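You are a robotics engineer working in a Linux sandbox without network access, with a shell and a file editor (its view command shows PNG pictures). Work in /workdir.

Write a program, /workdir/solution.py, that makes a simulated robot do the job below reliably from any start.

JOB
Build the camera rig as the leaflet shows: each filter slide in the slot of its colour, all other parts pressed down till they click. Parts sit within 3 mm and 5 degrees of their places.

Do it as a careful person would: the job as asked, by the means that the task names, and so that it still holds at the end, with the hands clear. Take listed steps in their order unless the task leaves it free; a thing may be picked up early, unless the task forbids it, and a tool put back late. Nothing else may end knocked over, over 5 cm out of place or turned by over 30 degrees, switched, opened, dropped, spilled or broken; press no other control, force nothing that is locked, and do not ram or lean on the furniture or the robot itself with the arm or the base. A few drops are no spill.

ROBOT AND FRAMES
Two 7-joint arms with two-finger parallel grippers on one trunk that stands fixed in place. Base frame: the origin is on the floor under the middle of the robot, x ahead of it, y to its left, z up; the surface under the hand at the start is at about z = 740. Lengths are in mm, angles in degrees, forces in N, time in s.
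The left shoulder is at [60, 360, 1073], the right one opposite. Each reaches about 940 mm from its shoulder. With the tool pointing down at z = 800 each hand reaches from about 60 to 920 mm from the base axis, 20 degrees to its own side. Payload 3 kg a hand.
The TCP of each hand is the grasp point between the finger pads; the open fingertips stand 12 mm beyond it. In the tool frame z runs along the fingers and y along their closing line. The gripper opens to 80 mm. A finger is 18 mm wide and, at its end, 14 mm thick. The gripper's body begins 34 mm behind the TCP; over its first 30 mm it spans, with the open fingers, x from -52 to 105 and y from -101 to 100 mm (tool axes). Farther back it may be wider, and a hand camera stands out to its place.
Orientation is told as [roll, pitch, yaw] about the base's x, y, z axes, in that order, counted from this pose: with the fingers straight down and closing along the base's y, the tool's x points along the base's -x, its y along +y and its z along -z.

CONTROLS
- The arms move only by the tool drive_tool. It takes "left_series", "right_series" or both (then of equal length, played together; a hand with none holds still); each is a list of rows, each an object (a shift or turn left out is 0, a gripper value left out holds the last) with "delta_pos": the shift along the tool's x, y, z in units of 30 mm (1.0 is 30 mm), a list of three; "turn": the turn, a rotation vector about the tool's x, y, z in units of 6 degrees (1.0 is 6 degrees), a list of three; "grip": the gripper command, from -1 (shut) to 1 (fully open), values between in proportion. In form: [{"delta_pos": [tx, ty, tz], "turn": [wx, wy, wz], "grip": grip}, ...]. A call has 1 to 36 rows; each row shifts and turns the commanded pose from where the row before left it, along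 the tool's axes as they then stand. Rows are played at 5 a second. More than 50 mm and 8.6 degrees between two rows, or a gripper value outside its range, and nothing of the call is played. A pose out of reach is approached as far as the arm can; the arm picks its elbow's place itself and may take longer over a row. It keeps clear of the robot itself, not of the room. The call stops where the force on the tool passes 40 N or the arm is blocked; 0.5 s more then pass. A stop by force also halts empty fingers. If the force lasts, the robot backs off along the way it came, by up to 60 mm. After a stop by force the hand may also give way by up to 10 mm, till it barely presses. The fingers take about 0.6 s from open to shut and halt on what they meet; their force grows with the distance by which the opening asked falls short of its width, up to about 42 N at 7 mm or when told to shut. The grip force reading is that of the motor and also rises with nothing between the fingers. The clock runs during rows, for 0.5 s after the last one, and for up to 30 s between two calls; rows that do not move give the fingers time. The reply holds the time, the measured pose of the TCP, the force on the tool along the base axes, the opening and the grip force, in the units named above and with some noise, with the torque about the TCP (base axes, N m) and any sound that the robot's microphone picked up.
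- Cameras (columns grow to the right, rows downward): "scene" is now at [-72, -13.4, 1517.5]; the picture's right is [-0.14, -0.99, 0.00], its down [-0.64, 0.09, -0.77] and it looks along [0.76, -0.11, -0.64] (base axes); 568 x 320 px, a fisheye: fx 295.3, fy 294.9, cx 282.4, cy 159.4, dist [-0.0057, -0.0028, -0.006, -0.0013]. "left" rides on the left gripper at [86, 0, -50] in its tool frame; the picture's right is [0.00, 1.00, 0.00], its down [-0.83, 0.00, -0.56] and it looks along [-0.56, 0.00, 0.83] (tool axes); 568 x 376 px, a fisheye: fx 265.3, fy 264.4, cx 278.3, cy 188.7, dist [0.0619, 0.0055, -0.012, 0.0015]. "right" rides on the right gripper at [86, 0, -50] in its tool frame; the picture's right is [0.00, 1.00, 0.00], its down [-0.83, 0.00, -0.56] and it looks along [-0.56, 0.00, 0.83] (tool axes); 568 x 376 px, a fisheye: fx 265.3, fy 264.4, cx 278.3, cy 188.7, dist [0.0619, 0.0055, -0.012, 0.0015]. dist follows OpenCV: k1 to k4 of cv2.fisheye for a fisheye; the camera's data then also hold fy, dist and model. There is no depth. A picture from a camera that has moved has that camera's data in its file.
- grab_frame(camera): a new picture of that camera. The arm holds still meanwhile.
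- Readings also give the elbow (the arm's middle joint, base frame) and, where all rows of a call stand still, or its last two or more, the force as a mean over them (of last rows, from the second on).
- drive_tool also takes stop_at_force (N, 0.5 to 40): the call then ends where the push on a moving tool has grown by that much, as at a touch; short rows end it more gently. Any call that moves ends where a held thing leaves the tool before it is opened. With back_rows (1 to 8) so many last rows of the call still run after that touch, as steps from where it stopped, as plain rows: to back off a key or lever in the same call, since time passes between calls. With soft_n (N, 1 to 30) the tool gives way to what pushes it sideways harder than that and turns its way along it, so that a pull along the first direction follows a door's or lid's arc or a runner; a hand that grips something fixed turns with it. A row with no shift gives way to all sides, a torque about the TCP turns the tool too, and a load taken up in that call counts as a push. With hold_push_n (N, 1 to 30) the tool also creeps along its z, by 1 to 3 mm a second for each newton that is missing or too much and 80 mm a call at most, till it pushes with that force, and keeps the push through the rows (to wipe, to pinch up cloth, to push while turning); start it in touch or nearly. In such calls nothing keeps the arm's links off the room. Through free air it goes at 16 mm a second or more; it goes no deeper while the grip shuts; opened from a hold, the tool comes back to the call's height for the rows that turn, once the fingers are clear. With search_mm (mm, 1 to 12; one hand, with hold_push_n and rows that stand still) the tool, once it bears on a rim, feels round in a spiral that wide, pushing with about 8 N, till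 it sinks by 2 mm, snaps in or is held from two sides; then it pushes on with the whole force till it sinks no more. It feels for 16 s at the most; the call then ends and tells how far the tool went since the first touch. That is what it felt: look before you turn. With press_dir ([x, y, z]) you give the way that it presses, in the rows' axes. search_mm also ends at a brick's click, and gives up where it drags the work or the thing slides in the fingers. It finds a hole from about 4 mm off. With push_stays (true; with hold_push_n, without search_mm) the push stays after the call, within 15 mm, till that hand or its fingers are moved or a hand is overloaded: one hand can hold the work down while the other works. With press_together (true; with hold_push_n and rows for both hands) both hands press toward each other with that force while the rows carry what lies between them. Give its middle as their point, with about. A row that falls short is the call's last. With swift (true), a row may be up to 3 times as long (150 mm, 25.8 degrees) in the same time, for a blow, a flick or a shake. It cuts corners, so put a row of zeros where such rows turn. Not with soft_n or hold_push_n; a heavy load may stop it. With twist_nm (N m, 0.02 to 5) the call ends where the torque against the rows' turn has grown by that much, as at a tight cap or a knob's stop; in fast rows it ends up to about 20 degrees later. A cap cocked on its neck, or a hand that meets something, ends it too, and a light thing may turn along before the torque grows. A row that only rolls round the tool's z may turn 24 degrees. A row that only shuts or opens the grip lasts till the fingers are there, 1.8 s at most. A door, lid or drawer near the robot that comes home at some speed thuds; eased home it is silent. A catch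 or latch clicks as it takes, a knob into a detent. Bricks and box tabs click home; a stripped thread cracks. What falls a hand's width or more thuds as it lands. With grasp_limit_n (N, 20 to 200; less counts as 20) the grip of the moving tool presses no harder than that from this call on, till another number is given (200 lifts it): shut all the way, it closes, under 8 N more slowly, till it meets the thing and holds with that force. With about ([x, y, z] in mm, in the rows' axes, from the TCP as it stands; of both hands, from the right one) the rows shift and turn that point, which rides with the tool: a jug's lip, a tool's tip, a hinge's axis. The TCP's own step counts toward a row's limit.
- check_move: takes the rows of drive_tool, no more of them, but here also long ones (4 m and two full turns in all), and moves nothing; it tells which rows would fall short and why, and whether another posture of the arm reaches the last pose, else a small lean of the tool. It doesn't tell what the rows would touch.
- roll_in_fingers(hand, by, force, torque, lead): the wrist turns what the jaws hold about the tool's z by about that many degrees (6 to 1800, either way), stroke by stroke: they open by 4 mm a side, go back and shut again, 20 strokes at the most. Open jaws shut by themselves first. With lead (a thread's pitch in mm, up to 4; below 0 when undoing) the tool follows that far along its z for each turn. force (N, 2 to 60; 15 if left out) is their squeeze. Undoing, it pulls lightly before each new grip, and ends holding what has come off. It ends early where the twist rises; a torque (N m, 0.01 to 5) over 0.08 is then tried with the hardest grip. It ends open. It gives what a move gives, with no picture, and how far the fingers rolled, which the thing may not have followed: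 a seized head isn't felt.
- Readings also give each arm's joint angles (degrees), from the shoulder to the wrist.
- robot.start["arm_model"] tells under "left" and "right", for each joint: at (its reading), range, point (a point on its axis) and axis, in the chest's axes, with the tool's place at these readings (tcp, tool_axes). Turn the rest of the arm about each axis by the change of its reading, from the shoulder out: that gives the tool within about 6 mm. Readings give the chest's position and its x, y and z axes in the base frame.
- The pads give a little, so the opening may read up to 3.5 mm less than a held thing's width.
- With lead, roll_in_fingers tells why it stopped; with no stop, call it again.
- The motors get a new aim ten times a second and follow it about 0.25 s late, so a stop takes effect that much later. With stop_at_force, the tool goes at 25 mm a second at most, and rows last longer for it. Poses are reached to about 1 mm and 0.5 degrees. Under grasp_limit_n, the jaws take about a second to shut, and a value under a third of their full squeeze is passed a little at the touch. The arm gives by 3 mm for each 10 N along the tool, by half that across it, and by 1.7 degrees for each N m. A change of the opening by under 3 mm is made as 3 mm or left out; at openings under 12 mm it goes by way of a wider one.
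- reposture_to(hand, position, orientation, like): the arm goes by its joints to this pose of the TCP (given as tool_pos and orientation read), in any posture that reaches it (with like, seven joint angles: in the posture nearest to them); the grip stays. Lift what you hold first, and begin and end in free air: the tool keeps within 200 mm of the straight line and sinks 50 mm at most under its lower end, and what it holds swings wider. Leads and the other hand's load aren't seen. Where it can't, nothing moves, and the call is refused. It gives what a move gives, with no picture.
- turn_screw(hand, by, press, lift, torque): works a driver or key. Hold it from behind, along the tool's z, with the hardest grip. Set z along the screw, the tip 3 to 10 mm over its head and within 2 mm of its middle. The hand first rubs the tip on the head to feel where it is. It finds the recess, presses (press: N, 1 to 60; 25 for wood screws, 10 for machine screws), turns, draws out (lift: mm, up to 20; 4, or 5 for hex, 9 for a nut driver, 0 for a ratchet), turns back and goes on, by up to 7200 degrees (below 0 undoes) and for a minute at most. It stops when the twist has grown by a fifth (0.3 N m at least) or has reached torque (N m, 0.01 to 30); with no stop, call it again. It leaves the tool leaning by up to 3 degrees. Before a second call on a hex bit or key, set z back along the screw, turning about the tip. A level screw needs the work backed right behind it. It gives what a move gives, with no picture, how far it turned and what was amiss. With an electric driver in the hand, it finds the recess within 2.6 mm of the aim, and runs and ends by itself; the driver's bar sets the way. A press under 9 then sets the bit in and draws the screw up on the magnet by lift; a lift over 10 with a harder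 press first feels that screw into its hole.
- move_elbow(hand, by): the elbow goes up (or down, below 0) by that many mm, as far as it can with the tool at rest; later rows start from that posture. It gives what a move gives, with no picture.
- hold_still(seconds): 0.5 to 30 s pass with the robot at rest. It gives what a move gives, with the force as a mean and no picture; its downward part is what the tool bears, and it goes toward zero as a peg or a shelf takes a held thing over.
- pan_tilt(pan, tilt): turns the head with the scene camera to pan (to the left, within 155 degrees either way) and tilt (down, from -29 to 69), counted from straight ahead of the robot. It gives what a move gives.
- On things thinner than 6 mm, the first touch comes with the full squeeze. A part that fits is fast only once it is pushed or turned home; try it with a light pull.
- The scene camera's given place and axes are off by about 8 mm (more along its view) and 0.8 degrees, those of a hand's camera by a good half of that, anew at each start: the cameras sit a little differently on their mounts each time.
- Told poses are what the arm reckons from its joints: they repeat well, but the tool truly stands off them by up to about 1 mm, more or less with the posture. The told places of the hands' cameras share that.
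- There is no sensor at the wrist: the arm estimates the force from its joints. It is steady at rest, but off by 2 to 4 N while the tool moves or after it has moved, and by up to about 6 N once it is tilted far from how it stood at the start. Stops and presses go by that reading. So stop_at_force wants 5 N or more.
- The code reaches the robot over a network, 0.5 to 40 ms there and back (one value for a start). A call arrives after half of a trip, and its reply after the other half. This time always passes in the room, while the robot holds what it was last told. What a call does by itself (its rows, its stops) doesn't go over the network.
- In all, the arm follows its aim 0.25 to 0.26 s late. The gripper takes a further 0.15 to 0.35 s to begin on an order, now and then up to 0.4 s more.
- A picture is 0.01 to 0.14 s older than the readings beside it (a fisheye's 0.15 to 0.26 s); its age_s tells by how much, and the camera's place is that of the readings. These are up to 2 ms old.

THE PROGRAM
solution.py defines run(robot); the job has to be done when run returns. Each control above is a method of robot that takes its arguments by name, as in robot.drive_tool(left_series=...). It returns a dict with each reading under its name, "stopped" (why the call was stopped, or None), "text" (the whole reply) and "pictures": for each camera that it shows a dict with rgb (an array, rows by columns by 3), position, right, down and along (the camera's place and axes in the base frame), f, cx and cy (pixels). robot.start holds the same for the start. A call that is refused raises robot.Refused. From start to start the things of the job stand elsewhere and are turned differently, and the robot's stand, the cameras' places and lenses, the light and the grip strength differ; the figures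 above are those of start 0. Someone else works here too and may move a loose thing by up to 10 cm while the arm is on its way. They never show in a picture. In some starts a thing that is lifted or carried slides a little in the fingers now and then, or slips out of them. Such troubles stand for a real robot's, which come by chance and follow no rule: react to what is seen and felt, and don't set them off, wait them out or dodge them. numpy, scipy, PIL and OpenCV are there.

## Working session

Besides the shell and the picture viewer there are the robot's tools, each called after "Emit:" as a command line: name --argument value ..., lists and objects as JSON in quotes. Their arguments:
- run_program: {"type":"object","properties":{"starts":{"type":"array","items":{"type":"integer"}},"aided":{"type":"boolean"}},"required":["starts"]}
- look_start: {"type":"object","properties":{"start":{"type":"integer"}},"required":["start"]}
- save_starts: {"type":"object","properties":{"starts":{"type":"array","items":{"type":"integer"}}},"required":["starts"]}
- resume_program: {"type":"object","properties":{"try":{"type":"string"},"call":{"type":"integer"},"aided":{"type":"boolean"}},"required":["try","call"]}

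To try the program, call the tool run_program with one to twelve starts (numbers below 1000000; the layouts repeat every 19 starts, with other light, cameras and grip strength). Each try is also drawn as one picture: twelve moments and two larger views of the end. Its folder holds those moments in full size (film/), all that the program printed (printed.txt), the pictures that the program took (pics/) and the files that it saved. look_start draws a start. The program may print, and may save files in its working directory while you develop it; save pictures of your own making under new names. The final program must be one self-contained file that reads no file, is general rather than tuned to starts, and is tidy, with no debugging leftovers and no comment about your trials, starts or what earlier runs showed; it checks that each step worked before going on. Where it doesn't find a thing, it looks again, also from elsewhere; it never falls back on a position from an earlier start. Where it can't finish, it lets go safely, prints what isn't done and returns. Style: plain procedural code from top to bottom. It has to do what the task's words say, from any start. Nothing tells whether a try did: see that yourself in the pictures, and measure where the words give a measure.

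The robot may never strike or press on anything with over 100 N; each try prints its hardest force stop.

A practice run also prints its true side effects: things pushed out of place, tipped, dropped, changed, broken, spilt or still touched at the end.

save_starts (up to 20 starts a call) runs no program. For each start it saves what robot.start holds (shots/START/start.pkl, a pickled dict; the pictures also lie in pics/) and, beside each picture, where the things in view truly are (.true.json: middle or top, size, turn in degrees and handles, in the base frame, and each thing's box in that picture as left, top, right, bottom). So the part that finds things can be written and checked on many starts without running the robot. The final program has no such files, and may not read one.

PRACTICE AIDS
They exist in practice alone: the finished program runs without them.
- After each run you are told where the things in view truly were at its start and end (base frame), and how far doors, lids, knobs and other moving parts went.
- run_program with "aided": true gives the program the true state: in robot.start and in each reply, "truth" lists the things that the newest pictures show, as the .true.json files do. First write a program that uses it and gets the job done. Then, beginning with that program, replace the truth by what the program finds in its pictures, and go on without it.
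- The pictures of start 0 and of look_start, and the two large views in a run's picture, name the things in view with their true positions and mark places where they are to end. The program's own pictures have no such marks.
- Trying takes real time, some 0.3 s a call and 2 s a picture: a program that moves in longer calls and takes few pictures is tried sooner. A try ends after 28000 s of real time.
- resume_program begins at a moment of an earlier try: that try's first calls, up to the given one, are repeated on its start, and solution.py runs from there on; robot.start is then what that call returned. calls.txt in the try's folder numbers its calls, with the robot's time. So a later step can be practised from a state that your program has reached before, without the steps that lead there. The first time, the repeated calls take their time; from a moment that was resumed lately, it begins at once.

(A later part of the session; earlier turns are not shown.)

```bash
cd /workdir && grep "MOVED\|>>\|LOST\|trying\|route\|find \|press \|track" runs/022_start43/log.txt | cut -c1-190 | sed -n '/locate handle/,$p' | head -150
```

```text
   #541 t796 >> locate handle
   #552 find handle True 1.43/1.43/1.04 1 places [760.8 103.  755.5] err [-0.2 -1.  -0.5] tilt 90
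   route handle 14 cost 15.9 left [16.  8. 24.] o71 c2.5 -> right [-41.   0.  35.] o44 c7.5 tilt 90
   #552 t814 >> pick_up handle
   #560 track l handle 0.51/0.52 W134 d [ 0.4 -0.2 -0.1] [-0.1  0.  -0.1] err [ 0.1 -1.2 -0.5] tilt 90
   #562 track l handle 0.47/0.47 W172 d [0.1 0.1 0.3] [-0.1 -0.  -0.1] err [ 0.2 -1.1 -0.2] tilt 90
the left hand missed the handle; trying again
   #567 t842 >> locate handle
   #572 MOVED carrying handle [761.0, 104.0, 756.0] -9.0 90 -> [759.0, 101.0, 756.0] -9.0 90
   #576 find handle True 1.45/1.45/1.03 1 places [758.2 100.6 755.9] err [-0.8 -0.4 -0.1] tilt 90
   route handle 14 cost 16.0 left [16.  8. 24.] o71 c1.7 -> right [0. 0. 3.] o78 c8.5 tilt 120
   #576 t853 >> pick_up handle
   #580 track l handle 0.52/0.52 W133 d [0.5 0.  0.2] [-0.1  0.   0.2] err [-0.3 -0.4  0.1] tilt 90
   #582 track l handle 0.45/0.45 W166 d [-0.3  0.1 -0.2] [-0.1 -0.  -0.2] err [-0.6 -0.3 -0.1] tilt 90
the left hand missed the handle; trying again
   #587 t873 >> locate handle
   #591 MOVED carrying handle [759.0, 101.0, 756.0] -9.0 90 -> [756.0, 99.0, 756.0] -10.0 90
   #596 find handle True 1.43/1.43/1.04 1 places [755.8  98.5 755.7] err [-0.2 -0.5 -0.3] tilt 90
   #596 t884 >> fetch handle
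   #596 t884 >> draw_near handle
   #602 track l handle 0.42/0.44 W143 d [ 0.5  0.1 -0.2] [-0.4  0.  -0.5] err [ 0.4 -0.4 -0.5] tilt 90
   #604 track l handle 0.39/0.39 W159 d [-0.3 -0.4  0.5] [-0.  0.  0.] err [ 0.1 -0.7  0. ] tilt 90
   #612 t914 >> locate handle
   #621 find handle True 1.42/1.42/1.04 1 places [616.7  99.2 755.6] err [-0.3 -0.8 -0.4] tilt 90
   route handle 39 cost 9.2 left [16.  8. 24.] o71 c1.3 -> right [-18.   0.  37.] o44 c1.9 tilt 30
   #621 t925 >> pick_up handle
   #625 track l handle 0.57/0.59 W133 d [0.2 0.1 0.2] [-0.1  0.  -0. ] err [-0.1 -0.7 -0.2] tilt 90
   #627 track l handle 0.45/0.47 W149 d [-0.3  0.2 -0.1] [-0.1  0.1  0.1] err [-0.4 -0.4 -0.3] tilt 90
   #632 track l handle 0.46/0.48 W134 d [ 0.4 -0.6  0. ] [-0.2 -0.4 -0.3] err [ 0.2 -0.3 -0.2] tilt 90
   route handle 1 cost 8.0 left [16.  7. 24.] o71 c0.0 -> right [-18.   0.  37.] o44 c1.9 tilt 30
   #632 t941 >> hand_over handle
   #636 track l handle 0.58/0.59 W111 d [-0.2  0.3  0.3] [-0.3  0.3 -0.4] err [-0.3 -0.7 -0.3] tilt 57
   #642 track r handle 0.47/0.60 W59 d [ 6.7 -3.5  3.3] [ 0.4 -0.4  1.1] err [ 6.5 -4.2  4. ] tilt 57
   #644 track r handle 0.45/0.51 W64 d [-1.9  1.2 -1.5] [-0.3 -2.5 -2.1] err [ 4.6 -2.9  2.4] tilt 57
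   #651 track r handle 0.57/0.65 W65 d [-3.8  1.5 -2.8] [0.2 1.8 0.5] err [ 0.9 -1.4 -0.6] tilt 57
   route handle 1 cost 2.4 right [-17.   1.  42.] o44 c0.0 -> right [-17.   1.  42.] o44 c2.4 tilt 32
   #651 t968 >> set_in handle
   #653 t972 LOST in reposture_to [array([ 430. ,  467.2, 1119.4]), array([520.9, 159.9, 969.7])] ['heard: thud']
the handle has left the fingers; trying again
   #653 t972 >> locate handle
   #662 find handle False 0.02 1 places  
   #662 find handle True 1.54/1.54/1.52 2 places [643.  262.9 761.5] err [ 1.  -0.1 -2.5] tilt 175
   #671 find handle True 1.46/1.46/1.46 1 places [642.7 262.9 762.4] err [ 0.7 -0.1 -1.6] tilt 175
   route handle 22 cost 9.6 left [0. 0. 3.] o78 c2.9 -> right [18.  0. 38.] o56 c1.0 tilt 0
   #671 t998 >> pick_up handle
   #676 track l handle 0.63/0.67 W132 d [ 0.1 -0.3  0.2] [-0.3 -0.5  0.6] err [ 0.8 -0.4 -1.4] tilt 175
   #678 track l handle 0.54/0.57 W136 d [0.1 0.4 0.1] [ 0.4  0.4 -0.7] err [ 0.9 -0.  -1.2] tilt 175
   #683 track l handle 0.58/0.58 W127 d [0.  0.5 0.1] [0.4 0.5 0.1] err [ 1.   0.1 -0.7] tilt 175
   route handle 1 cost 6.6 left [0. 1. 3.] o78 c0.0 -> right [18.  0. 38.] o56 c1.0 tilt 0
   #683 t1016 >> hand_over handle
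   #689 track l handle 0.56/0.57 W132 d [ 0.2 -0.1  0.3] [ 0.  -0.  -0.2] err [-0.  -0.9 -0.1] tilt 72
   #694 track r handle 0.00/0.00 W7 d [0. 0. 0.] [0. 0. 0.] err [-0.  -0.9 -0. ] tilt 72
the handle is not where it was; trying again
   route handle 1 cost 6.7 left [-0.  1.  3.] o78 c0.0 -> right [18.  0. 38.] o56 c1.1 tilt 0
   #695 t1033 >> hand_over handle
   #702 track l handle 0.77/0.77 W111 d [ 0.1  0.  -0.2] [-0.   0.1  0.1] err [ 0.3 -0.5 -0.1] tilt 85
   #707 track r handle 0.00/0.00 W7 d [0. 0. 0.] [0. 0. 0.] err [ 0.1 -1.2  0.3] tilt 85
the handle is not where it was; trying again
   route handle 1 cost 6.6 left [0. 1. 3.] o78 c0.0 -> right [18.  0. 38.] o56 c1.0 tilt 0
   #708 t1051 >> hand_over handle
   #713 track l handle 0.68/0.68 W103 d [ 0.2 -0.1  0.1] [-0.1  0.1  0.1] err [ 0.1 -1.6 -0.3] tilt 90
   #718 track r handle 0.00/0.00 W7 d [0. 0. 0.] [0. 0. 0.] err [ 0.4 -1.6  0.4] tilt 90
the handle is not where it was; trying again
   #719 t1068 >> put_down handle
   route handle 30 cost 9.6 left [0. 0. 3.] o78 c2.9 -> right [-12.   0.  37.] o44 c1.1 tilt 0
   #736 t1095 >> locate handle
   #744 find handle True 1.28/1.28/1.28 1 places [481.2 200.1 762.5] err [ 0.2 -0.9 -1.5] tilt 175
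   route handle 29 cost 9.2 left [0. 0. 3.] o78 c2.5 -> right [-12.   0.  37.] o44 c1.1 tilt 0
   #744 t1105 >> pick_up handle
   #748 track l handle 0.59/0.62 W132 d [-0.3  0.6 -0.1] [ 0.4 -0.5 -0.4] err [-0.1 -0.3 -1.6] tilt 175
   #750 track l handle 0.58/0.59 W137 d [0.  0.1 0.2] [-0.1 -0.   0.2] err [-0.1 -0.2 -1.4] tilt 175
   #755 track l handle 0.65/0.65 W132 d [ 0.4 -0.4  0.5] [-0.8  0.3  0.1] err [-0.3 -0.3 -1. ] tilt 175
   route handle 1 cost 6.6 left [-0. -0.  3.] o78 c0.0 -> right [18.  0. 38.] o56 c0.9 tilt 0
   #755 t1121 >> hand_over handle
   #761 track l handle 0.58/0.58 W151 d [ 0. -0.  0.] [ 1.  -0.  -0.2] err [-0.3 -0.4  0.2] tilt 71
   #766 track r handle 0.00/0.00 W6 d [0. 0. 0.] [0. 0. 0.] err [ 0.4 -1.3  0.4] tilt 71
the handle is not where it was; trying again
   route handle 1 cost 6.6 left [-0.  0.  3.] o78 c0.0 -> right [-12.   0.  37.] o44 c0.9 tilt 0
   #767 t1136 >> hand_over handle
   #772 track l handle 0.54/0.54 W157 d [-0.  0.  0.] [-0.   0.   0.1] err [ 0.1 -0.5 -0.2] tilt 67
   #777 track r handle 0.00/0.00 W4 d [0. 0. 0.] [0. 0. 0.] err [ 0.  -0.6  0.8] tilt 67
the handle is not where it was; trying again
   route handle 1 cost 6.6 left [-0.  0.  3.] o78 c0.0 -> right [18.  0. 38.] o56 c0.9 tilt 0
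   #778 t1150 >> hand_over handle
   #784 track l handle 0.61/0.61 W126 d [ 0.2  0.  -0.2] [-1.  -0.2 -0.2] err [ 0.3 -0.8  0. ] tilt 90
   #789 track r handle 0.00/0.00 W7 d [0. 0. 0.] [0. 0. 0.] err [ 0.4 -0.8 -0.3] tilt 90
the handle is not where it was; trying again
   #790 t1167 >> put_down handle
   route handle 26 cost 9.6 left [28.  0. 33.] o56 c2.7 -> right [-18.   0.  37.] o44 c1.2 tilt 0
   #805 t1193 >> locate handle
   #815 find handle True 1.34/1.34/1.34 1 places [561.1 240.3 762.2] err [ 0.1 -0.7 -1.8] tilt 175
   route handle 26 cost 9.5 left [0. 0. 3.] o78 c2.7 -> right [-12.   0.  37.] o44 c1.1 tilt 0
   #815 t1206 >> pick_up handle
   #819 track l handle 0.44/0.46 W110 d [0.1 0.6 0.2] [ 0.1 -0.  -1.1] err [ 0.2 -0.1 -1.6] tilt 175
   #821 track l handle 0.49/0.51 W131 d [-0.3 -0.2  0.2] [ 0.  -0.1  0.7] err [-0.1 -0.3 -1.4] tilt 175
   #826 track l handle 0.53/0.53 W114 d [-0.3 -0.  -0. ] [-0.8  0.3  0.5] err [ 0.4 -0.4 -0.9] tilt 175
   route handle 1 cost 6.8 left [-0.  0.  3.] o78 c0.0 -> right [-12.   0.  37.] o44 c1.1 tilt 0
   #826 t1224 >> hand_over handle
   #828 t1230 LOST in reposture_to [array([562.7, 175.5, 904.5]), array([ 430.4, -467.7, 1119.3])] ['heard: thud']
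the handle has left the fingers; trying again
   #828 t1230 >> locate handle
   #837 find handle False 0.71/0.67/0.64 1 places  
   #837 find handle True 1.44/1.43/1.43 2 places [591.2 106.7 761.9] err [ 0.2 -1.3 -2.1] tilt 175
   #847 find handle True 1.54/1.53/1.53 1 places [591.  107.1 762.5] err [-0.  -0.9 -1.5] tilt 175
   route handle 24 cost 9.3 left [0. 0. 3.] o78 c2.7 -> right [-12.   0.  37.] o44 c0.9 tilt 0
   #847 t1261 >> pick_up handle
   #851 track l handle 0.49/0.50 W134 d [-0.1  0.3  0. ] [-0.1  0.   0.2] err [-0.1 -0.6 -1.5] tilt 175
   #853 track l handle 0.48/0.49 W153 d [0.3 0.1 0.3] [-0.1  0.1  0.2] err [ 0.2 -0.5 -1.1] tilt 175
   #858 track l handle 0.58/0.58 W137 d [-0.1  0.3  0.2] [-0.1  0.6  0.2] err [ 0.5 -0.7 -0.1] tilt 175
   route handle 1 cost 6.6 left [0. 0. 4.] o78 c0.0 -> right [-12.   0.  37.] o44 c0.9 tilt 0
   #858 t1282 >> hand_over handle
   #864 track l handle 0.55/0.56 W150 d [-0.1 -0.1 -0. ] [1.6 0.4 0.6] err [-0.2 -0.7 -0. ] tilt 69
   #869 track r handle 0.00/0.00 W6 d [0. 0. 0.] [0. 0. 0.] err [ 0.6 -0.7 -0.3] tilt 68
the handle is not where it was; trying again
   route handle 1 cost 6.7 left [-0.  1.  4.] o78 c0.0 -> right [-12.   0.  37.] o44 c1.0 tilt 0
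   #870 t1299 >> hand_over handle
   #875 track l handle 0.53/0.53 W140 d [0.1 0.1 0.3] [ 0.  -0.1  0. ] err [ 0.2 -0.5  0.2] tilt 77
   #880 track r handle 0.58/0.67 W37 d [ 0.9 -1.7  1.3] [-2.6  1.6  2. ] err [ 1.2 -3.   1.4] tilt 77
   #882 track r handle 0.50/0.68 W67 d [-1.5  3.5 -4.5] [-2.1  0.2  1.5] err [-0.5  1.6 -3.2] tilt 77
   #890 track r handle 0.48/0.49 W49 d [-0.1 -1.1 -0.3] [ 0.3 -0.  -0.3] err [-1.1  0.4 -3.4] tilt 77
   route handle 1 cost 1.5 right [-13.  -1.  36.] o44 c0.0 -> right [-13.  -1.  36.] o44 c1.5 tilt 1
   #890 t1326 >> set_in handle
   #892 t1330 LOST in reposture_to [array([ 429.7,  468.4, 1119.5]), array([522.9, 110.8, 970.2])] ['heard: thud']
the handle has left the fingers; trying again
   #892 t1330 >> locate handle
   #902 find handle False 0.01 1 places  
   #902 find handle True 1.58/1.58/1.57 2 places [644.3 234.5 754.9] err [ 0.3 -0.5 -1.1] tilt 90
   #912 find handle True 1.61/1.61/1.60 1 places [644.  234.5 755.4] err [ 0.  -0.5 -0.6] tilt 90
   route handle 38 cost 8.8 left [16. -8. 24.] o71 c0.9 -> right [-18.   0.  37.] o44 c1.8 tilt 30
   #912 t1360 >> pick_up handle
   #916 track l handle 0.57/0.57 W119 d [ 0.3 -0.1 -0.1] [ 0.  -0.1 -0.2] err [ 0.4 -0.5 -0.7] tilt 90
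   #918 track l handle 0.50/0.50 W140 d [ 0.   0.  -0.1] [ 0.  -0.   0.2] err [ 0.4 -0.5 -0.8] tilt 90
   #922 t1376 LOST in drive_tool [array([627.4, 222.4, 825.3]), array([ 430.2, -467.6, 1118.8])] []
the handle has left the fingers; trying again
   #922 t1376 >> locate handle
   #932 find handle True 1.56/1.55/1.54 1 places [631.1 250.2 755.2] err [ 0.1 -0.8 -0.8] tilt 90
   route handle 36 cost 8.8 left [16. -8. 24.] o71 c0.8 -> right [-18.   0.  37.] o44 c1.8 tilt 30
   #932 t1388 >> pick_up handle
   #936 track l handle 0.57/0.57 W115 d [ 0.3  0.1 -0.1] [ 0.  -0.1 -0.3] err [ 0.3 -0.6 -0.9] tilt 90
   #938 track l handle 0.49/0.49 W139 d [-0.2  0.2  0.2] [0.1 0.  0.2] err [ 0.1 -0.4 -0.7] tilt 90
   #942 t1404 LOST in drive_tool [array([614. , 239.4, 824.3]), array([ 430.2, -467.6, 1118.8])] []
the handle has left the fingers; trying again
   #942 t1404 >> locate handle
   #951 find handle True 1.55/1.54/1.54 1 places [606.8 244.5 755.3] err [-0.2 -0.5 -0.7] tilt 90
   route handle 36 cost 8.9 left [16. -8. 24.] o71 c1.0 -> right [-18.   0.  37.] o44 c1.8 tilt 30
   #951 t1416 >> pick_up handle
   #956 track l handle 0.55/0.56 W115 d [ 0.1  0.3 -0.2] [ 0.  -0.  -0.3] err [-0.2 -0.2 -0.9] tilt 90
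   #958 track l handle 0.50/0.50 W143 d [0.2 0.1 0.2] [-0.  -0.   0.2] err [ 0.  -0.  -0.7] tilt 90
   #963 track l handle 0.55/0.57 W88 d [-0.7 -0.2  0. ] [-1.4  0.7 -0. ] err [-0.1 -0.1 -0.3] tilt 90
   route handle 1 cost 8.0 left [16. -8. 25.] o71 c0.0 -> right [-18.   0.  37.] o44 c1.8 tilt 30
```

```bash
cd /workdir; ls; wc -l src/*.py; cat src/a_head.py src/b_solids.py src/c_things.py
```

```text
__pycache__
dev
pics
runs
shots
solution.py
src
src_v14
src_v17
src_v18
src_v22
start0
   91 src/a_head.py
  140 src/b_solids.py
  196 src/c_things.py
  265 src/d_arms.py
  241 src/e_vision.py
  272 src/f_finding.py
  244 src/g_planning.py
  328 src/h_actions.py
   95 src/i_run.py
 1872 total
"""Builds the camera rig of the leaflet with two arms.

Every thing is a small solid model that is found in the hand cameras' pictures and fitted to
their edges. A part is picked up, passed to the other hand where it has to be turned, measured
in the fingers, set into its socket and pressed home. Lengths are in mm, angles in degrees.
"""
import functools
import itertools
from types import SimpleNamespace as Record

import cv2
import numpy as np
from numpy.lib.stride_tricks import sliding_window_view
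from scipy.linalg import block_diag
from scipy.spatial import ConvexHull, cKDTree
from scipy.spatial.transform import Rotation

X, Y, Z = np.eye(3)
HANDS = ("left", "right")
OTHER = {"left": "right", "right": "left"}
RANDOM = np.random.default_rng(0)
WORLD = Record()


class Setback(Exception):
    """A step did not work; the hands are clear and the step may be tried again."""


class NoWay(Setback):
    """An arm cannot get to a posture."""


def altered(record, **changes):
    return Record(**{**vars(record), **changes})


# ---------------------------------------------------------------- poses

def unit(v):
    v = np.asarray(v, float)
    return v / np.maximum(np.linalg.norm(v, axis=-1, keepdims=True), 1e-9)


def turn(vector):
    """Rotation matrix of a rotation vector."""
    return Rotation.from_rotvec(vector, degrees=True).as_matrix()


def turn_of(rotation):
    return Rotation.from_matrix(rotation).as_rotvec(degrees=True)


def pose(position=(0, 0, 0), rotation=np.eye(3)):
    position, rotation = np.asarray(position, float), np.asarray(rotation, float)
    out = np.zeros(np.broadcast_shapes(position.shape[:-1], rotation.shape[:-2]) + (4, 4))
    out[..., :3, :3], out[..., :3, 3], out[..., 3, 3] = rotation, position, 1
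    return out


def inverse(frame):
    return np.linalg.inv(frame)


def carry(frame, points):
    """Points given in a frame, told in that frame's parent."""
    moved = points @ np.swapaxes(frame[..., :3, :3], -1, -2)
    return moved + (frame[:3, 3] if frame.ndim == 2 else frame[..., None, :3, 3])


def raised(frame, height):
    return pose(Z * height) @ frame


def backed(tool, distance):
    """A tool's pose drawn back along its fingers."""
    return tool @ pose(-Z * distance)


def nudge(frame, step, pivot):
    """The frame shifted by step[:3] and turned by step[3:] about the pivot."""
    return pose(pivot + step[:3], turn(step[3:])) @ pose(-pivot) @ frame


def middle_of(thing):
    return carry(thing.frame, thing.model.middle)


def apart(a, b, point=np.zeros(3)):
    """Distance at a point and angle between two poses of one thing."""
    return (np.linalg.norm(carry(a, point) - carry(b, point)),
            np.linalg.norm(turn_of(a[:3, :3].T @ b[:3, :3])))


# ---------------------------------------------------------------- solid models

# Colours of upturned faces, relative to the table's.
BLACK, GREY, LIGHT_GREY = (.22, .22, .23), (.4, .41, .45), (.53, .56, .6)
SILVER, PAPER, WOOD = (1.05, 1.07, 1.1), (1.0, 1.0, 1.0), (.66, .45, .32)
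RED, GREEN, ORANGE, BLUE, NAVY = (.9, .26, .25), (.35, .85, .45), (1.2, .68, .32), (.4, .65, 1.2), (.18, .24, .36)


def loft(near, far, colour, radius=0.0):
    """The convex solid between two polygons, its edges rounded by the radius."""
    near, far, n = np.array(near, float), np.array(far, float), len(near)
    corners = np.vstack([near, far])
    normals = np.vstack([np.cross(np.roll(near, -1, 0) - near, far - near),
                         np.cross(near[1] - near[0], near[2] - near[1]),
                         np.cross(far[1] - far[0], far[2] - far[1])])
    anchors = np.vstack([near, near[:1], far[:1]])
    normals = unit(normals) * np.sign(((anchors - corners.mean(0)) * normals).sum(1))[:, None]
    edges = []
    for i in range(n):
        j = (i + 1) % n
        edges += [(i, j, i, n), (n + i, n + j, i, n + 1), (j, n + j, i, j)]
    return Record(corners=corners, normals=normals, offsets=(normals * anchors).sum(1),
                  edges=edges, colour=colour, radius=radius)


def box(x0, x1, half, z0, z1, colour, radius=0.0, y=0.0):
    """A box that reaches by half to either side of y."""
    outline = [(x0, y - half), (x1, y - half), (x1, y + half), (x0, y + half)]
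    return [loft([(*p, z0) for p in outline], [(*p, z1) for p in outline], colour, radius)]


def rim(x0, x1, half, z0, z1, wall, colour):
    """Four walls round a pocket."""
    return (box(x0, x0 + wall, half, z0, z1, colour) + box(x1 - wall, x1, half, z0, z1, colour)
            + box(x0 + wall, x1 - wall, wall / 2, z0, z1, colour, y=half - wall / 2)
            + box(x0 + wall, x1 - wall, wall / 2, z0, z1, colour, y=wall / 2 - half))


def window(x0, x1, half, z0, z1, side, low, high, colour):
    """An upright frame with bars of these widths."""
    return (box(x0, x1, half, z0, z0 + low, colour) + box(x0, x1, half, z1 - high, z1, colour)
            + box(x0, x1, side / 2, z0 + low, z1 - high, colour, y=half - side / 2)
            + box(x0, x1, side / 2, z0 + low, z1 - high, colour, y=side / 2 - half))


def rod(axis, start, end, middle, size, colour, sides=12, radius=0.0):
    """A round bar along an axis; middle holds its two other coordinates."""
    angles = np.arange(sides) * 2 * np.pi / sides
    ring = middle + size * 2 / (1 + np.cos(np.pi / sides)) * np.c_[np.cos(angles), np.sin(angles)]
    return [loft(np.insert(ring, axis, start, 1), np.insert(ring, axis, end, 1), colour, radius)]


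def hood(x0, x1, back, front, wall, colour):
    """Four flaring walls between two rectangles, each given as (half, bottom, top)."""
    def outline(x, half, z0, z1, inset):
        half, z0, z1 = half - inset, z0 + inset, z1 - inset
        return np.array([(x, -half, z0), (x, half, z0), (x, half, z1), (x, -half, z1)])

    ends = [(outline(x, *size, 0), outline(x, *size, wall)) for x, size in ((x0, back), (x1, front))]
    return [loft(*[[out[i - 1], out[i], inn[i], inn[i - 1]] for out, inn in ends], colour)
            for i in range(4)]


def placed(solids, frame):
    """The solids moved to a pose."""
    return [loft(*np.split(carry(frame, s.corners), 2), s.colour, s.radius) for s in solids]


def gap(model, points):
    """Distance (a lower bound, negative inside) from points to each solid of a model."""
    return np.maximum.reduceat(points @ model.normals.T - model.offsets, model.first, axis=-1)


def model_of(solids, spacing=3.0):
    """The solids' planes, with sample points along their edges and over their skin."""
    counts = [len(s.normals) for s in solids]
    corners = np.vstack([s.corners for s in solids])
    middle = (corners.min(0) + corners.max(0)) / 2
    model = Record(
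        solids=solids, corners=corners, middle=middle, size=np.linalg.norm(corners - middle, axis=1).max(),
        normals=np.vstack([s.normals for s in solids]), offsets=np.hstack([s.offsets for s in solids]),
        first=np.cumsum([0] + counts[:-1]), colours=np.repeat([s.colour for s in solids], counts, axis=0))
    rows, skin = [], []
    for index, solid in enumerate(solids):
        for i, j, one, two in solid.edges:
            a, b = solid.corners[i], solid.corners[j]
            length = np.linalg.norm(b - a)
            free = length - 2 * min(solid.radius + 0.5, length / 2)
            n = max(1, round(free / spacing))
            for share in 0.5 + (np.arange(n) - (n - 1) / 2) * free / n / length if length > 1 else ():
                rows.append([*(a + (b - a) * share), *(b - a) / length, *solid.normals[one],
                             *solid.normals[two], solid.radius, index])
        low, high = solid.corners.min(0), solid.corners.max(0)
        axes = [np.linspace(l, h, int((h - l) / spacing / 2.5) + 2) for l, h in zip(low, high)]
        grid = np.stack(np.meshgrid(*axes), -1).reshape(-1, 3)
        depth = (grid @ solid.normals.T - solid.offsets).max(1)
        points = np.vstack([solid.corners, grid[(depth < 0.01) & (depth > -spacing)],
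                            *[row[:3] for row in rows if row[13] == index]])
        core = np.clip(points, low + solid.radius, high - solid.radius)
        skin.append(core + (points - core) / np.maximum(np.linalg.norm(points - core, axis=1, keepdims=True)
                                                        / (solid.radius + 1e-9), 1))
    rows = np.array(rows)
    edge, model.along, model.sides = rows[:, :3], rows[:, 3:6], rows[:, 6:12].reshape(-1, 2, 3)
    model.radius, model.owner = rows[:, 12:13], rows[:, 13].astype(int)
    one, two = model.sides[:, 0], model.sides[:, 1]
    cosine = (one * two).sum(1, keepdims=True)
    model.core = edge - model.radius * (one + two) / (1 + cosine)
    probes = np.stack([edge + 0.05 * a - 0.3 * unit(b - cosine * a) for a, b in ((one, two), (two, one))], 1)
    model.buried = gap(model, probes).min(-1) < 0
    skin = np.vstack(skin)
    model.skin = skin[np.unique(np.round(skin / spacing / 1.5), axis=0, return_index=True)[1]]
    return model


def cast(model, frame, origin, rays, skip=None):
    """Depth and colour where rays first meet a placed model; skip names a solid for each ray."""
    depth, colour = np.full(len(rays), np.inf), np.zeros((len(rays), 3))
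    origin, local = carry(inverse(frame), origin), rays @ frame[:3, :3]
    ahead = local @ (model.middle - origin)
    near = np.flatnonzero((np.sum((model.middle - origin) ** 2) - ahead ** 2 < model.size ** 2)
                          & (ahead > -model.size))
    if len(near):
        slope = (model.normals @ local[near].T + 1e-9).astype(np.float32)
        reach = (model.offsets - model.normals @ origin).astype(np.float32)[:, None] / slope
        entries, exits = np.where(slope < 0, reach, -np.inf), np.where(slope < 0, np.inf, reach)
        entry = np.maximum.reduceat(entries, model.first)
        entry[(entry > np.minimum.reduceat(exits, model.first)) | (entry < 0)] = np.inf
        if skip is not None:
            entry[skip[near], np.arange(len(near))] = np.inf
        depth[near] = first = entry.min(0)
        own = np.arange(len(slope))[:, None] >= model.first[entry.argmin(0)]
        face = (own & (entries == first)).argmax(0)
        colour[near] = shade(model.colours[face], model.normals[face] @ frame[2, :3])
    return depth, colour


def shade(colours, upward):
    return colours * np.maximum(0.56 + 0.44 * upward[:, None], 0.4)


# ---------------------------------------------------------------- the things
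# A part's frame has its origin under the middle of its foot and, once built in, the stand's axes.

def stand_solids():
    solids = (box(-150, 150, 58, 0, 14, GREY, 3) + box(-60, 40, 42, 14, 42, GREY, 2)
              + box(89, 133, 42, 15, 35, GREY, 1.5) + box(-127, -77, 42, 15, 35, GREY, 1.5)
              + rim(-54, 34, 26, 42, 48, 3.4, SILVER) + rim(90.5, 133.5, 34, 35, 41, 3.4, SILVER)
              + rim(-124, -80, 30, 35, 49, 3.4, BLACK))
    for y in (-30, 30):
        solids += rod(0, -144, 147, (y, 25), 7.3, SILVER)
    for x in (-102, 112):
        solids += rod(1, -51, -42, (x, 25), 6.8, RED)
    return solids


def camera_solids():
    return (box(-40, 40, 22, 0, 7, SILVER) + box(-50, 40, 28, 7, 71, LIGHT_GREY, 4)
            + rim(-37, 27, 17.6, 71, 76.5, 3.4, SILVER) + rod(0, 40, 44, (0, 39), 25, SILVER, 20)
            + rod(0, 44, 54, (0, 39), 24.5, BLACK, 20) + rod(0, 54, 100, (0, 39), 26, BLACK, 20, 2)
            + box(-13, 30, 28.1, 28.6, 48.4, BLACK) + rod(1, -28.1, 28.1, (-30, 41), 6.3, RED))


def battery_solids():
    return (box(-18, 18, 26, 0, 2.5, BLACK) + box(-17.8, 17.8, 25.8, 2.5, 69.6, BLACK, 1)
            + box(-15.5, 15.5, 25.9, 56, 66, GREEN))


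def matte_solids():
    solids = (box(-17.5, 17.5, 30, 0, 7, SILVER) + box(-18.5, 18.5, 46, 7, 12, BLACK)
              + hood(18.5, 36.4, (45.2, 12, 89), (58.2, 9, 89), 3, BLACK))
    for x0, x1 in ((-18.5, -14.5), (-4.7, 4.7), (14.5, 18.5)):
        solids += window(x0, x1, 46, 12, 89, 14, 5.5, 11, BLACK)
    for y in (-44, 44):
        solids += (box(-18.5, 18.5, 2, 12, 89, BLACK, y=y) + box(-16.2, -3, 2.2, 57, 89.2, ORANGE, y=y)
                   + box(3, 16.2, 2.2, 57, 89.2, BLUE, y=y))
    return solids


def slide_solids(colour):
    glass = tuple(0.55 * np.array(colour) + 0.65)
    return (window(-3, 3, 40, 0, 71.3, 7.5, 7.5, 7.5, colour) + box(-0.8, 0.8, 32.5, 7.5, 63.8, glass)
            + box(-3, 3, 13.7, 71.3, 98, colour))


def handle_solids():
    return (box(-28, 28, 14, 0, 6, SILVER) + box(5, 25.5, 10, 6, 26, BLACK, 1)
            + box(4.2, 41.8, 16.8, 26, 44, BLACK, 1) + rim(4.2, 41.8, 16.8, 44, 49, 3, SILVER)
            + box(-52, 4.2, 11, 26, 43.4, WOOD, 5))


def monitor_solids():
    return (box(-15, 15, 13, 0, 6, SILVER) + box(-8, 8, 5.6, 6, 13, BLACK)
            + box(-46, 46, 8, 13, 71, BLACK, 3.5) + box(-42, 42, 0.1, 17, 67, NAVY, y=-8))


def holder_solids():
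    return (box(-42, 42, 50, 0, 4.5, GREY) + rim(-31.3, -16.7, 44.5, 4.5, 21, 3.4, GREY)
            + rim(16.7, 31.3, 44.5, 4.5, 21, 3.4, GREY))


def leaflet_solids():
    """The two large dark pictures at the leaflet's foot, by which it is known."""
    prints = box(12, 189, 0.2, 18, 87, GREY) + box(-138, -56, 0.2, 25, 64, GREY)
    return placed(prints, pose([0, -100, 0], turn(-30 * X)))


def easel_solids():
    return [loft(*[[(x, -100, 0), (x, 100, 0), (x, 57, 270)] for x in (-212, 212)], PAPER)]


def pinches(points, axis, width, toward, fan, firm=False, cost=0):
    """Places to pinch along an axis, coming from within fan of toward; firm ones serve to press home."""
    return [Record(point=point, axis=unit(axis), width=width, toward=unit(toward), fan=fan, firm=firm, cost=cost)
            for point in points]


def camera_pinches():
    found = (pinches([(x, 0, 58) for x in (-27, -15, 0, 15)], Y, 56, -Z, 45, True)
             + pinches([(-35, 0, 39)], Y, 56, X, 75) + pinches([(0, 0, 20)], Y, 56, Z, 45))
    for x, cost in ((56, 1.5), (66, 1.5), (86, 4)):
        found += pinches([(x, 0, 39)], Z, 52, -Y, 180, cost=cost) + pinches([(x, 0, 39)], Y, 52, -Z, 180, cost=cost)
    for side, (x, lean) in itertools.product((-1, 1), ((40, 0), (42.5, 0.27), (42.5, -0.27))):
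        found += pinches([(x, 14 * side, 35.5)], Z, 71, (-lean, -side, 0), 0, cost=abs(lean))
    return found


def battery_pinches():
    return (pinches([(x, 0, 56) for x in (-5, 0, 5)], Y, 52, -Z, 60, True)
            + pinches([(0, 0, 56)], X, 36, -Z, 60, True)
            + pinches([(0, 0, 14), (0, 0, 35)], Y, 52, Z, 135)
            + pinches([(0, y, z) for y in (-12, 12) for z in (14, 56)], X, 36, Z, 180)
            + pinches([(0, y, 34.8) for y in (-12, 12)], Z, 69.6, Y, 180, cost=2))


def matte_pinches():
    found = (pinches([(9, y, 88) for y in (-14, 0, 14)], X, 55, -Z, 30, True)
             + pinches([(35, y, 87.5) for y in (-30, 0, 30)], Z, 3, -X, 60)
             + pinches([(35, y, 10.7) for y in (-30, 0, 30)], (3, 0, 18), 3, (-18, 0, 3), 60)
             + pinches([(-10, 0, 83.5)], Z, 11, X, 45) + pinches([(-10, 0, 8.7)], Z, 17.5, X, 45))
    for side in (-1, 1):
        found += (pinches([(-10, 39 * side, 48)], Y, 14, X, 45)
                  + pinches([(35, 55.7 * side, z) for z in (35, 62)], (-13, 18 * side, 0), 2.5,
                            (-18, -13 * side, 0), 60))
    return found


def slide_pinches():
    return (pinches([(0, 0, 94)], Y, 27.4, -Z, 60, True) + pinches([(0, 0, 88)], Y, 27.4, Z, 120)
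            + pinches([(0, -36, 12)], X, 6, Y, 45) + pinches([(0, 36, 12)], X, 6, -Y, 45))


def handle_pinches():
    return (pinches([(-12, 0, 37), (-18, 0, 37)], Y, 22, -Z, 45, True) + pinches([(18, 0, 38)], Y, 33.6, -Z, 45, True)
            + pinches([(-25, 0, 35), (-41, 0, 35)], Y, 22, Z, 180) + pinches([(26, 0, 36)], Y, 33.6, Z, 135)
            + pinches([(-41, y, 34.7) for y in (-2, 2)], Z, 17.4, Y, 180)
            + pinches([(16, y, 24.5) for y in (-8, 8)], Z, 49, Y, 180) + pinches([(0, 0, 3)], X, 56, Z, 135, cost=1.5)
            + pinches([(23, 20.5, 52.7)], X, 37.6, -Y - Z, 15, cost=5)
            + pinches([(23, -20.5, 52.7)], X, 37.6, Y - Z, 15, cost=5))


def monitor_pinches():
    return (pinches([(x, 0, 58) for x in (-10, 0, 10)], Y, 16, -Z, 45, True)
            + pinches([(-33, 0, 42), (33, 0, 42)], Y, 16, Z, 180)
            + pinches([(x, y, 42) for x in (-34, 34) for y in (-5, 5)], Z, 58, Y, 180)
            + pinches([(0, 0, -1)], X, 30, Z, 135, cost=2))


def rests_of(model, heart, twin):
    """The poses, over a table's origin, in which a model can lie."""
    hull, found = ConvexHull(model.corners), []
    for down in hull.equations[:, :3]:
        height = model.corners @ down
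        tilt = Rotation.align_vectors([-Z], [down])[0].as_matrix()
        feet = (model.corners[height > height.max() - 0.3] - heart) @ tilt.T
        margin = -ConvexHull(feet[:, :2], qhull_options="QJ").equations[:, 2].max()
        found.append((margin, down, pose([*-(tilt @ model.middle)[:2], height.max()], tilt)))
    rests, downs = [], []
    for margin, down, rest in sorted(found, key=lambda entry: -entry[0]):
        if margin > 2.5 and all(down @ other < 0.97 for other in downs):
            rests.append(rest)
            downs += [down, down * [-1, -1, 1]] if twin else [down]
    return rests


def thing_of(name, solids, sites=(), seat=None, depth=0, twin=False, spacing=3.0, sure=1.25):
    """A part has a seat on the stand, in a socket of this depth; a twin looks the same turned half round.

    A match that scores more than sure counts as the thing; last is the pose in which it was last known;
    a fallen part has once left the fingers, an offered one has been taken to the rig.
    """
    model = model_of(solids, spacing)
    heart = np.average([s.corners.mean(0) for s in solids], axis=0,
                       weights=[ConvexHull(s.corners).volume for s in solids])
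    return Record(name=name, model=model, heart=heart, sites=sites, seat=seat and pose(seat), depth=depth,
                  twin=twin, sure=sure, rests=rests_of(model, heart, twin) if seat else [pose()],
                  frame=None, last=None, fallen=False, offered=False, clicked=False, built=False, misses=0,
                  grasps=None, slide=name.endswith("slide"), telling=np.ones(4, np.float32))


def make_things():
    """The stand, the leaflet, the slides' holder, and the parts in the leaflet's order."""
    parts = [
        thing_of("camera", camera_solids(), camera_pinches(), (-10, 0, 43), 5),
        thing_of("battery", battery_solids(), battery_pinches(), (-102, 0, 35), 14, twin=True),
        thing_of("matte box", matte_solids(), matte_pinches(), (112.2, 0, 34.3), 6.5),
        thing_of("blue slide", slide_solids(BLUE), slide_pinches(), (121.7, 0, 47), 77, twin=True, sure=0.95),
        thing_of("orange slide", slide_solids(ORANGE), slide_pinches(), (102.7, 0, 47), 77, twin=True, sure=0.95),
        thing_of("handle", handle_solids(), handle_pinches(), (-15, 0, 114), 5.5),
        thing_of("monitor", monitor_solids(), monitor_pinches(), (8, 0, 158), 5)]
    for index, part in enumerate(parts):
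        part.earlier = parts[:index]
        if part.slide:
            part.rests = [part.rests[0], pose([0, 0, 4.5])]
            part.telling = np.float32([0, 1, 0, 0] if "orange" in part.name else [0, 0, 1, 0])
    return (thing_of("stand", stand_solids(), spacing=4.0, sure=1.0), thing_of("leaflet", leaflet_solids(), sure=1.0),
            thing_of("holder", holder_solids(), twin=True, sure=1.05), parts)


@functools.lru_cache(maxsize=None)
def gripper_of(opening, swept=True):
    """The gripper in the tool's frame; swept, it is a little fuller and covers the way that it retreats."""
    def outline(x, y0, y1, z):
        return [(-x, y0, z), (x, y0, z), (x, y1, z), (-x, y1, z)]

    solids, inner, back = [], opening / 2, -200 if swept else -86
    for side in (-1, 1):
        solids += box(-9, 9, 7, -7, 12, BLACK, y=side * (inner + 7))
        solids.append(loft(outline(9.5, side * inner, side * (inner + 17), -7),
                           outline(12, side * (inner if swept else inner + 10), side * (inner + 34), -34), SILVER))
    solids.append(loft(outline(21 + 3 * swept, -103, 103, -34), outline(31 + 3 * swept, -106, 106, -70), PAPER))
    solids += (box(-35, 35, 107, -170, -70, PAPER) + box(-58, -25, 20, back, -43, BLACK)
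               + box(70, 118, 16, back, -42, BLACK) + box(25, 70, 10, back - 16, -68, BLACK)
               + box(-50, 50, 50, -230, -112, PAPER))
    return model_of(solids, 5.0)
```

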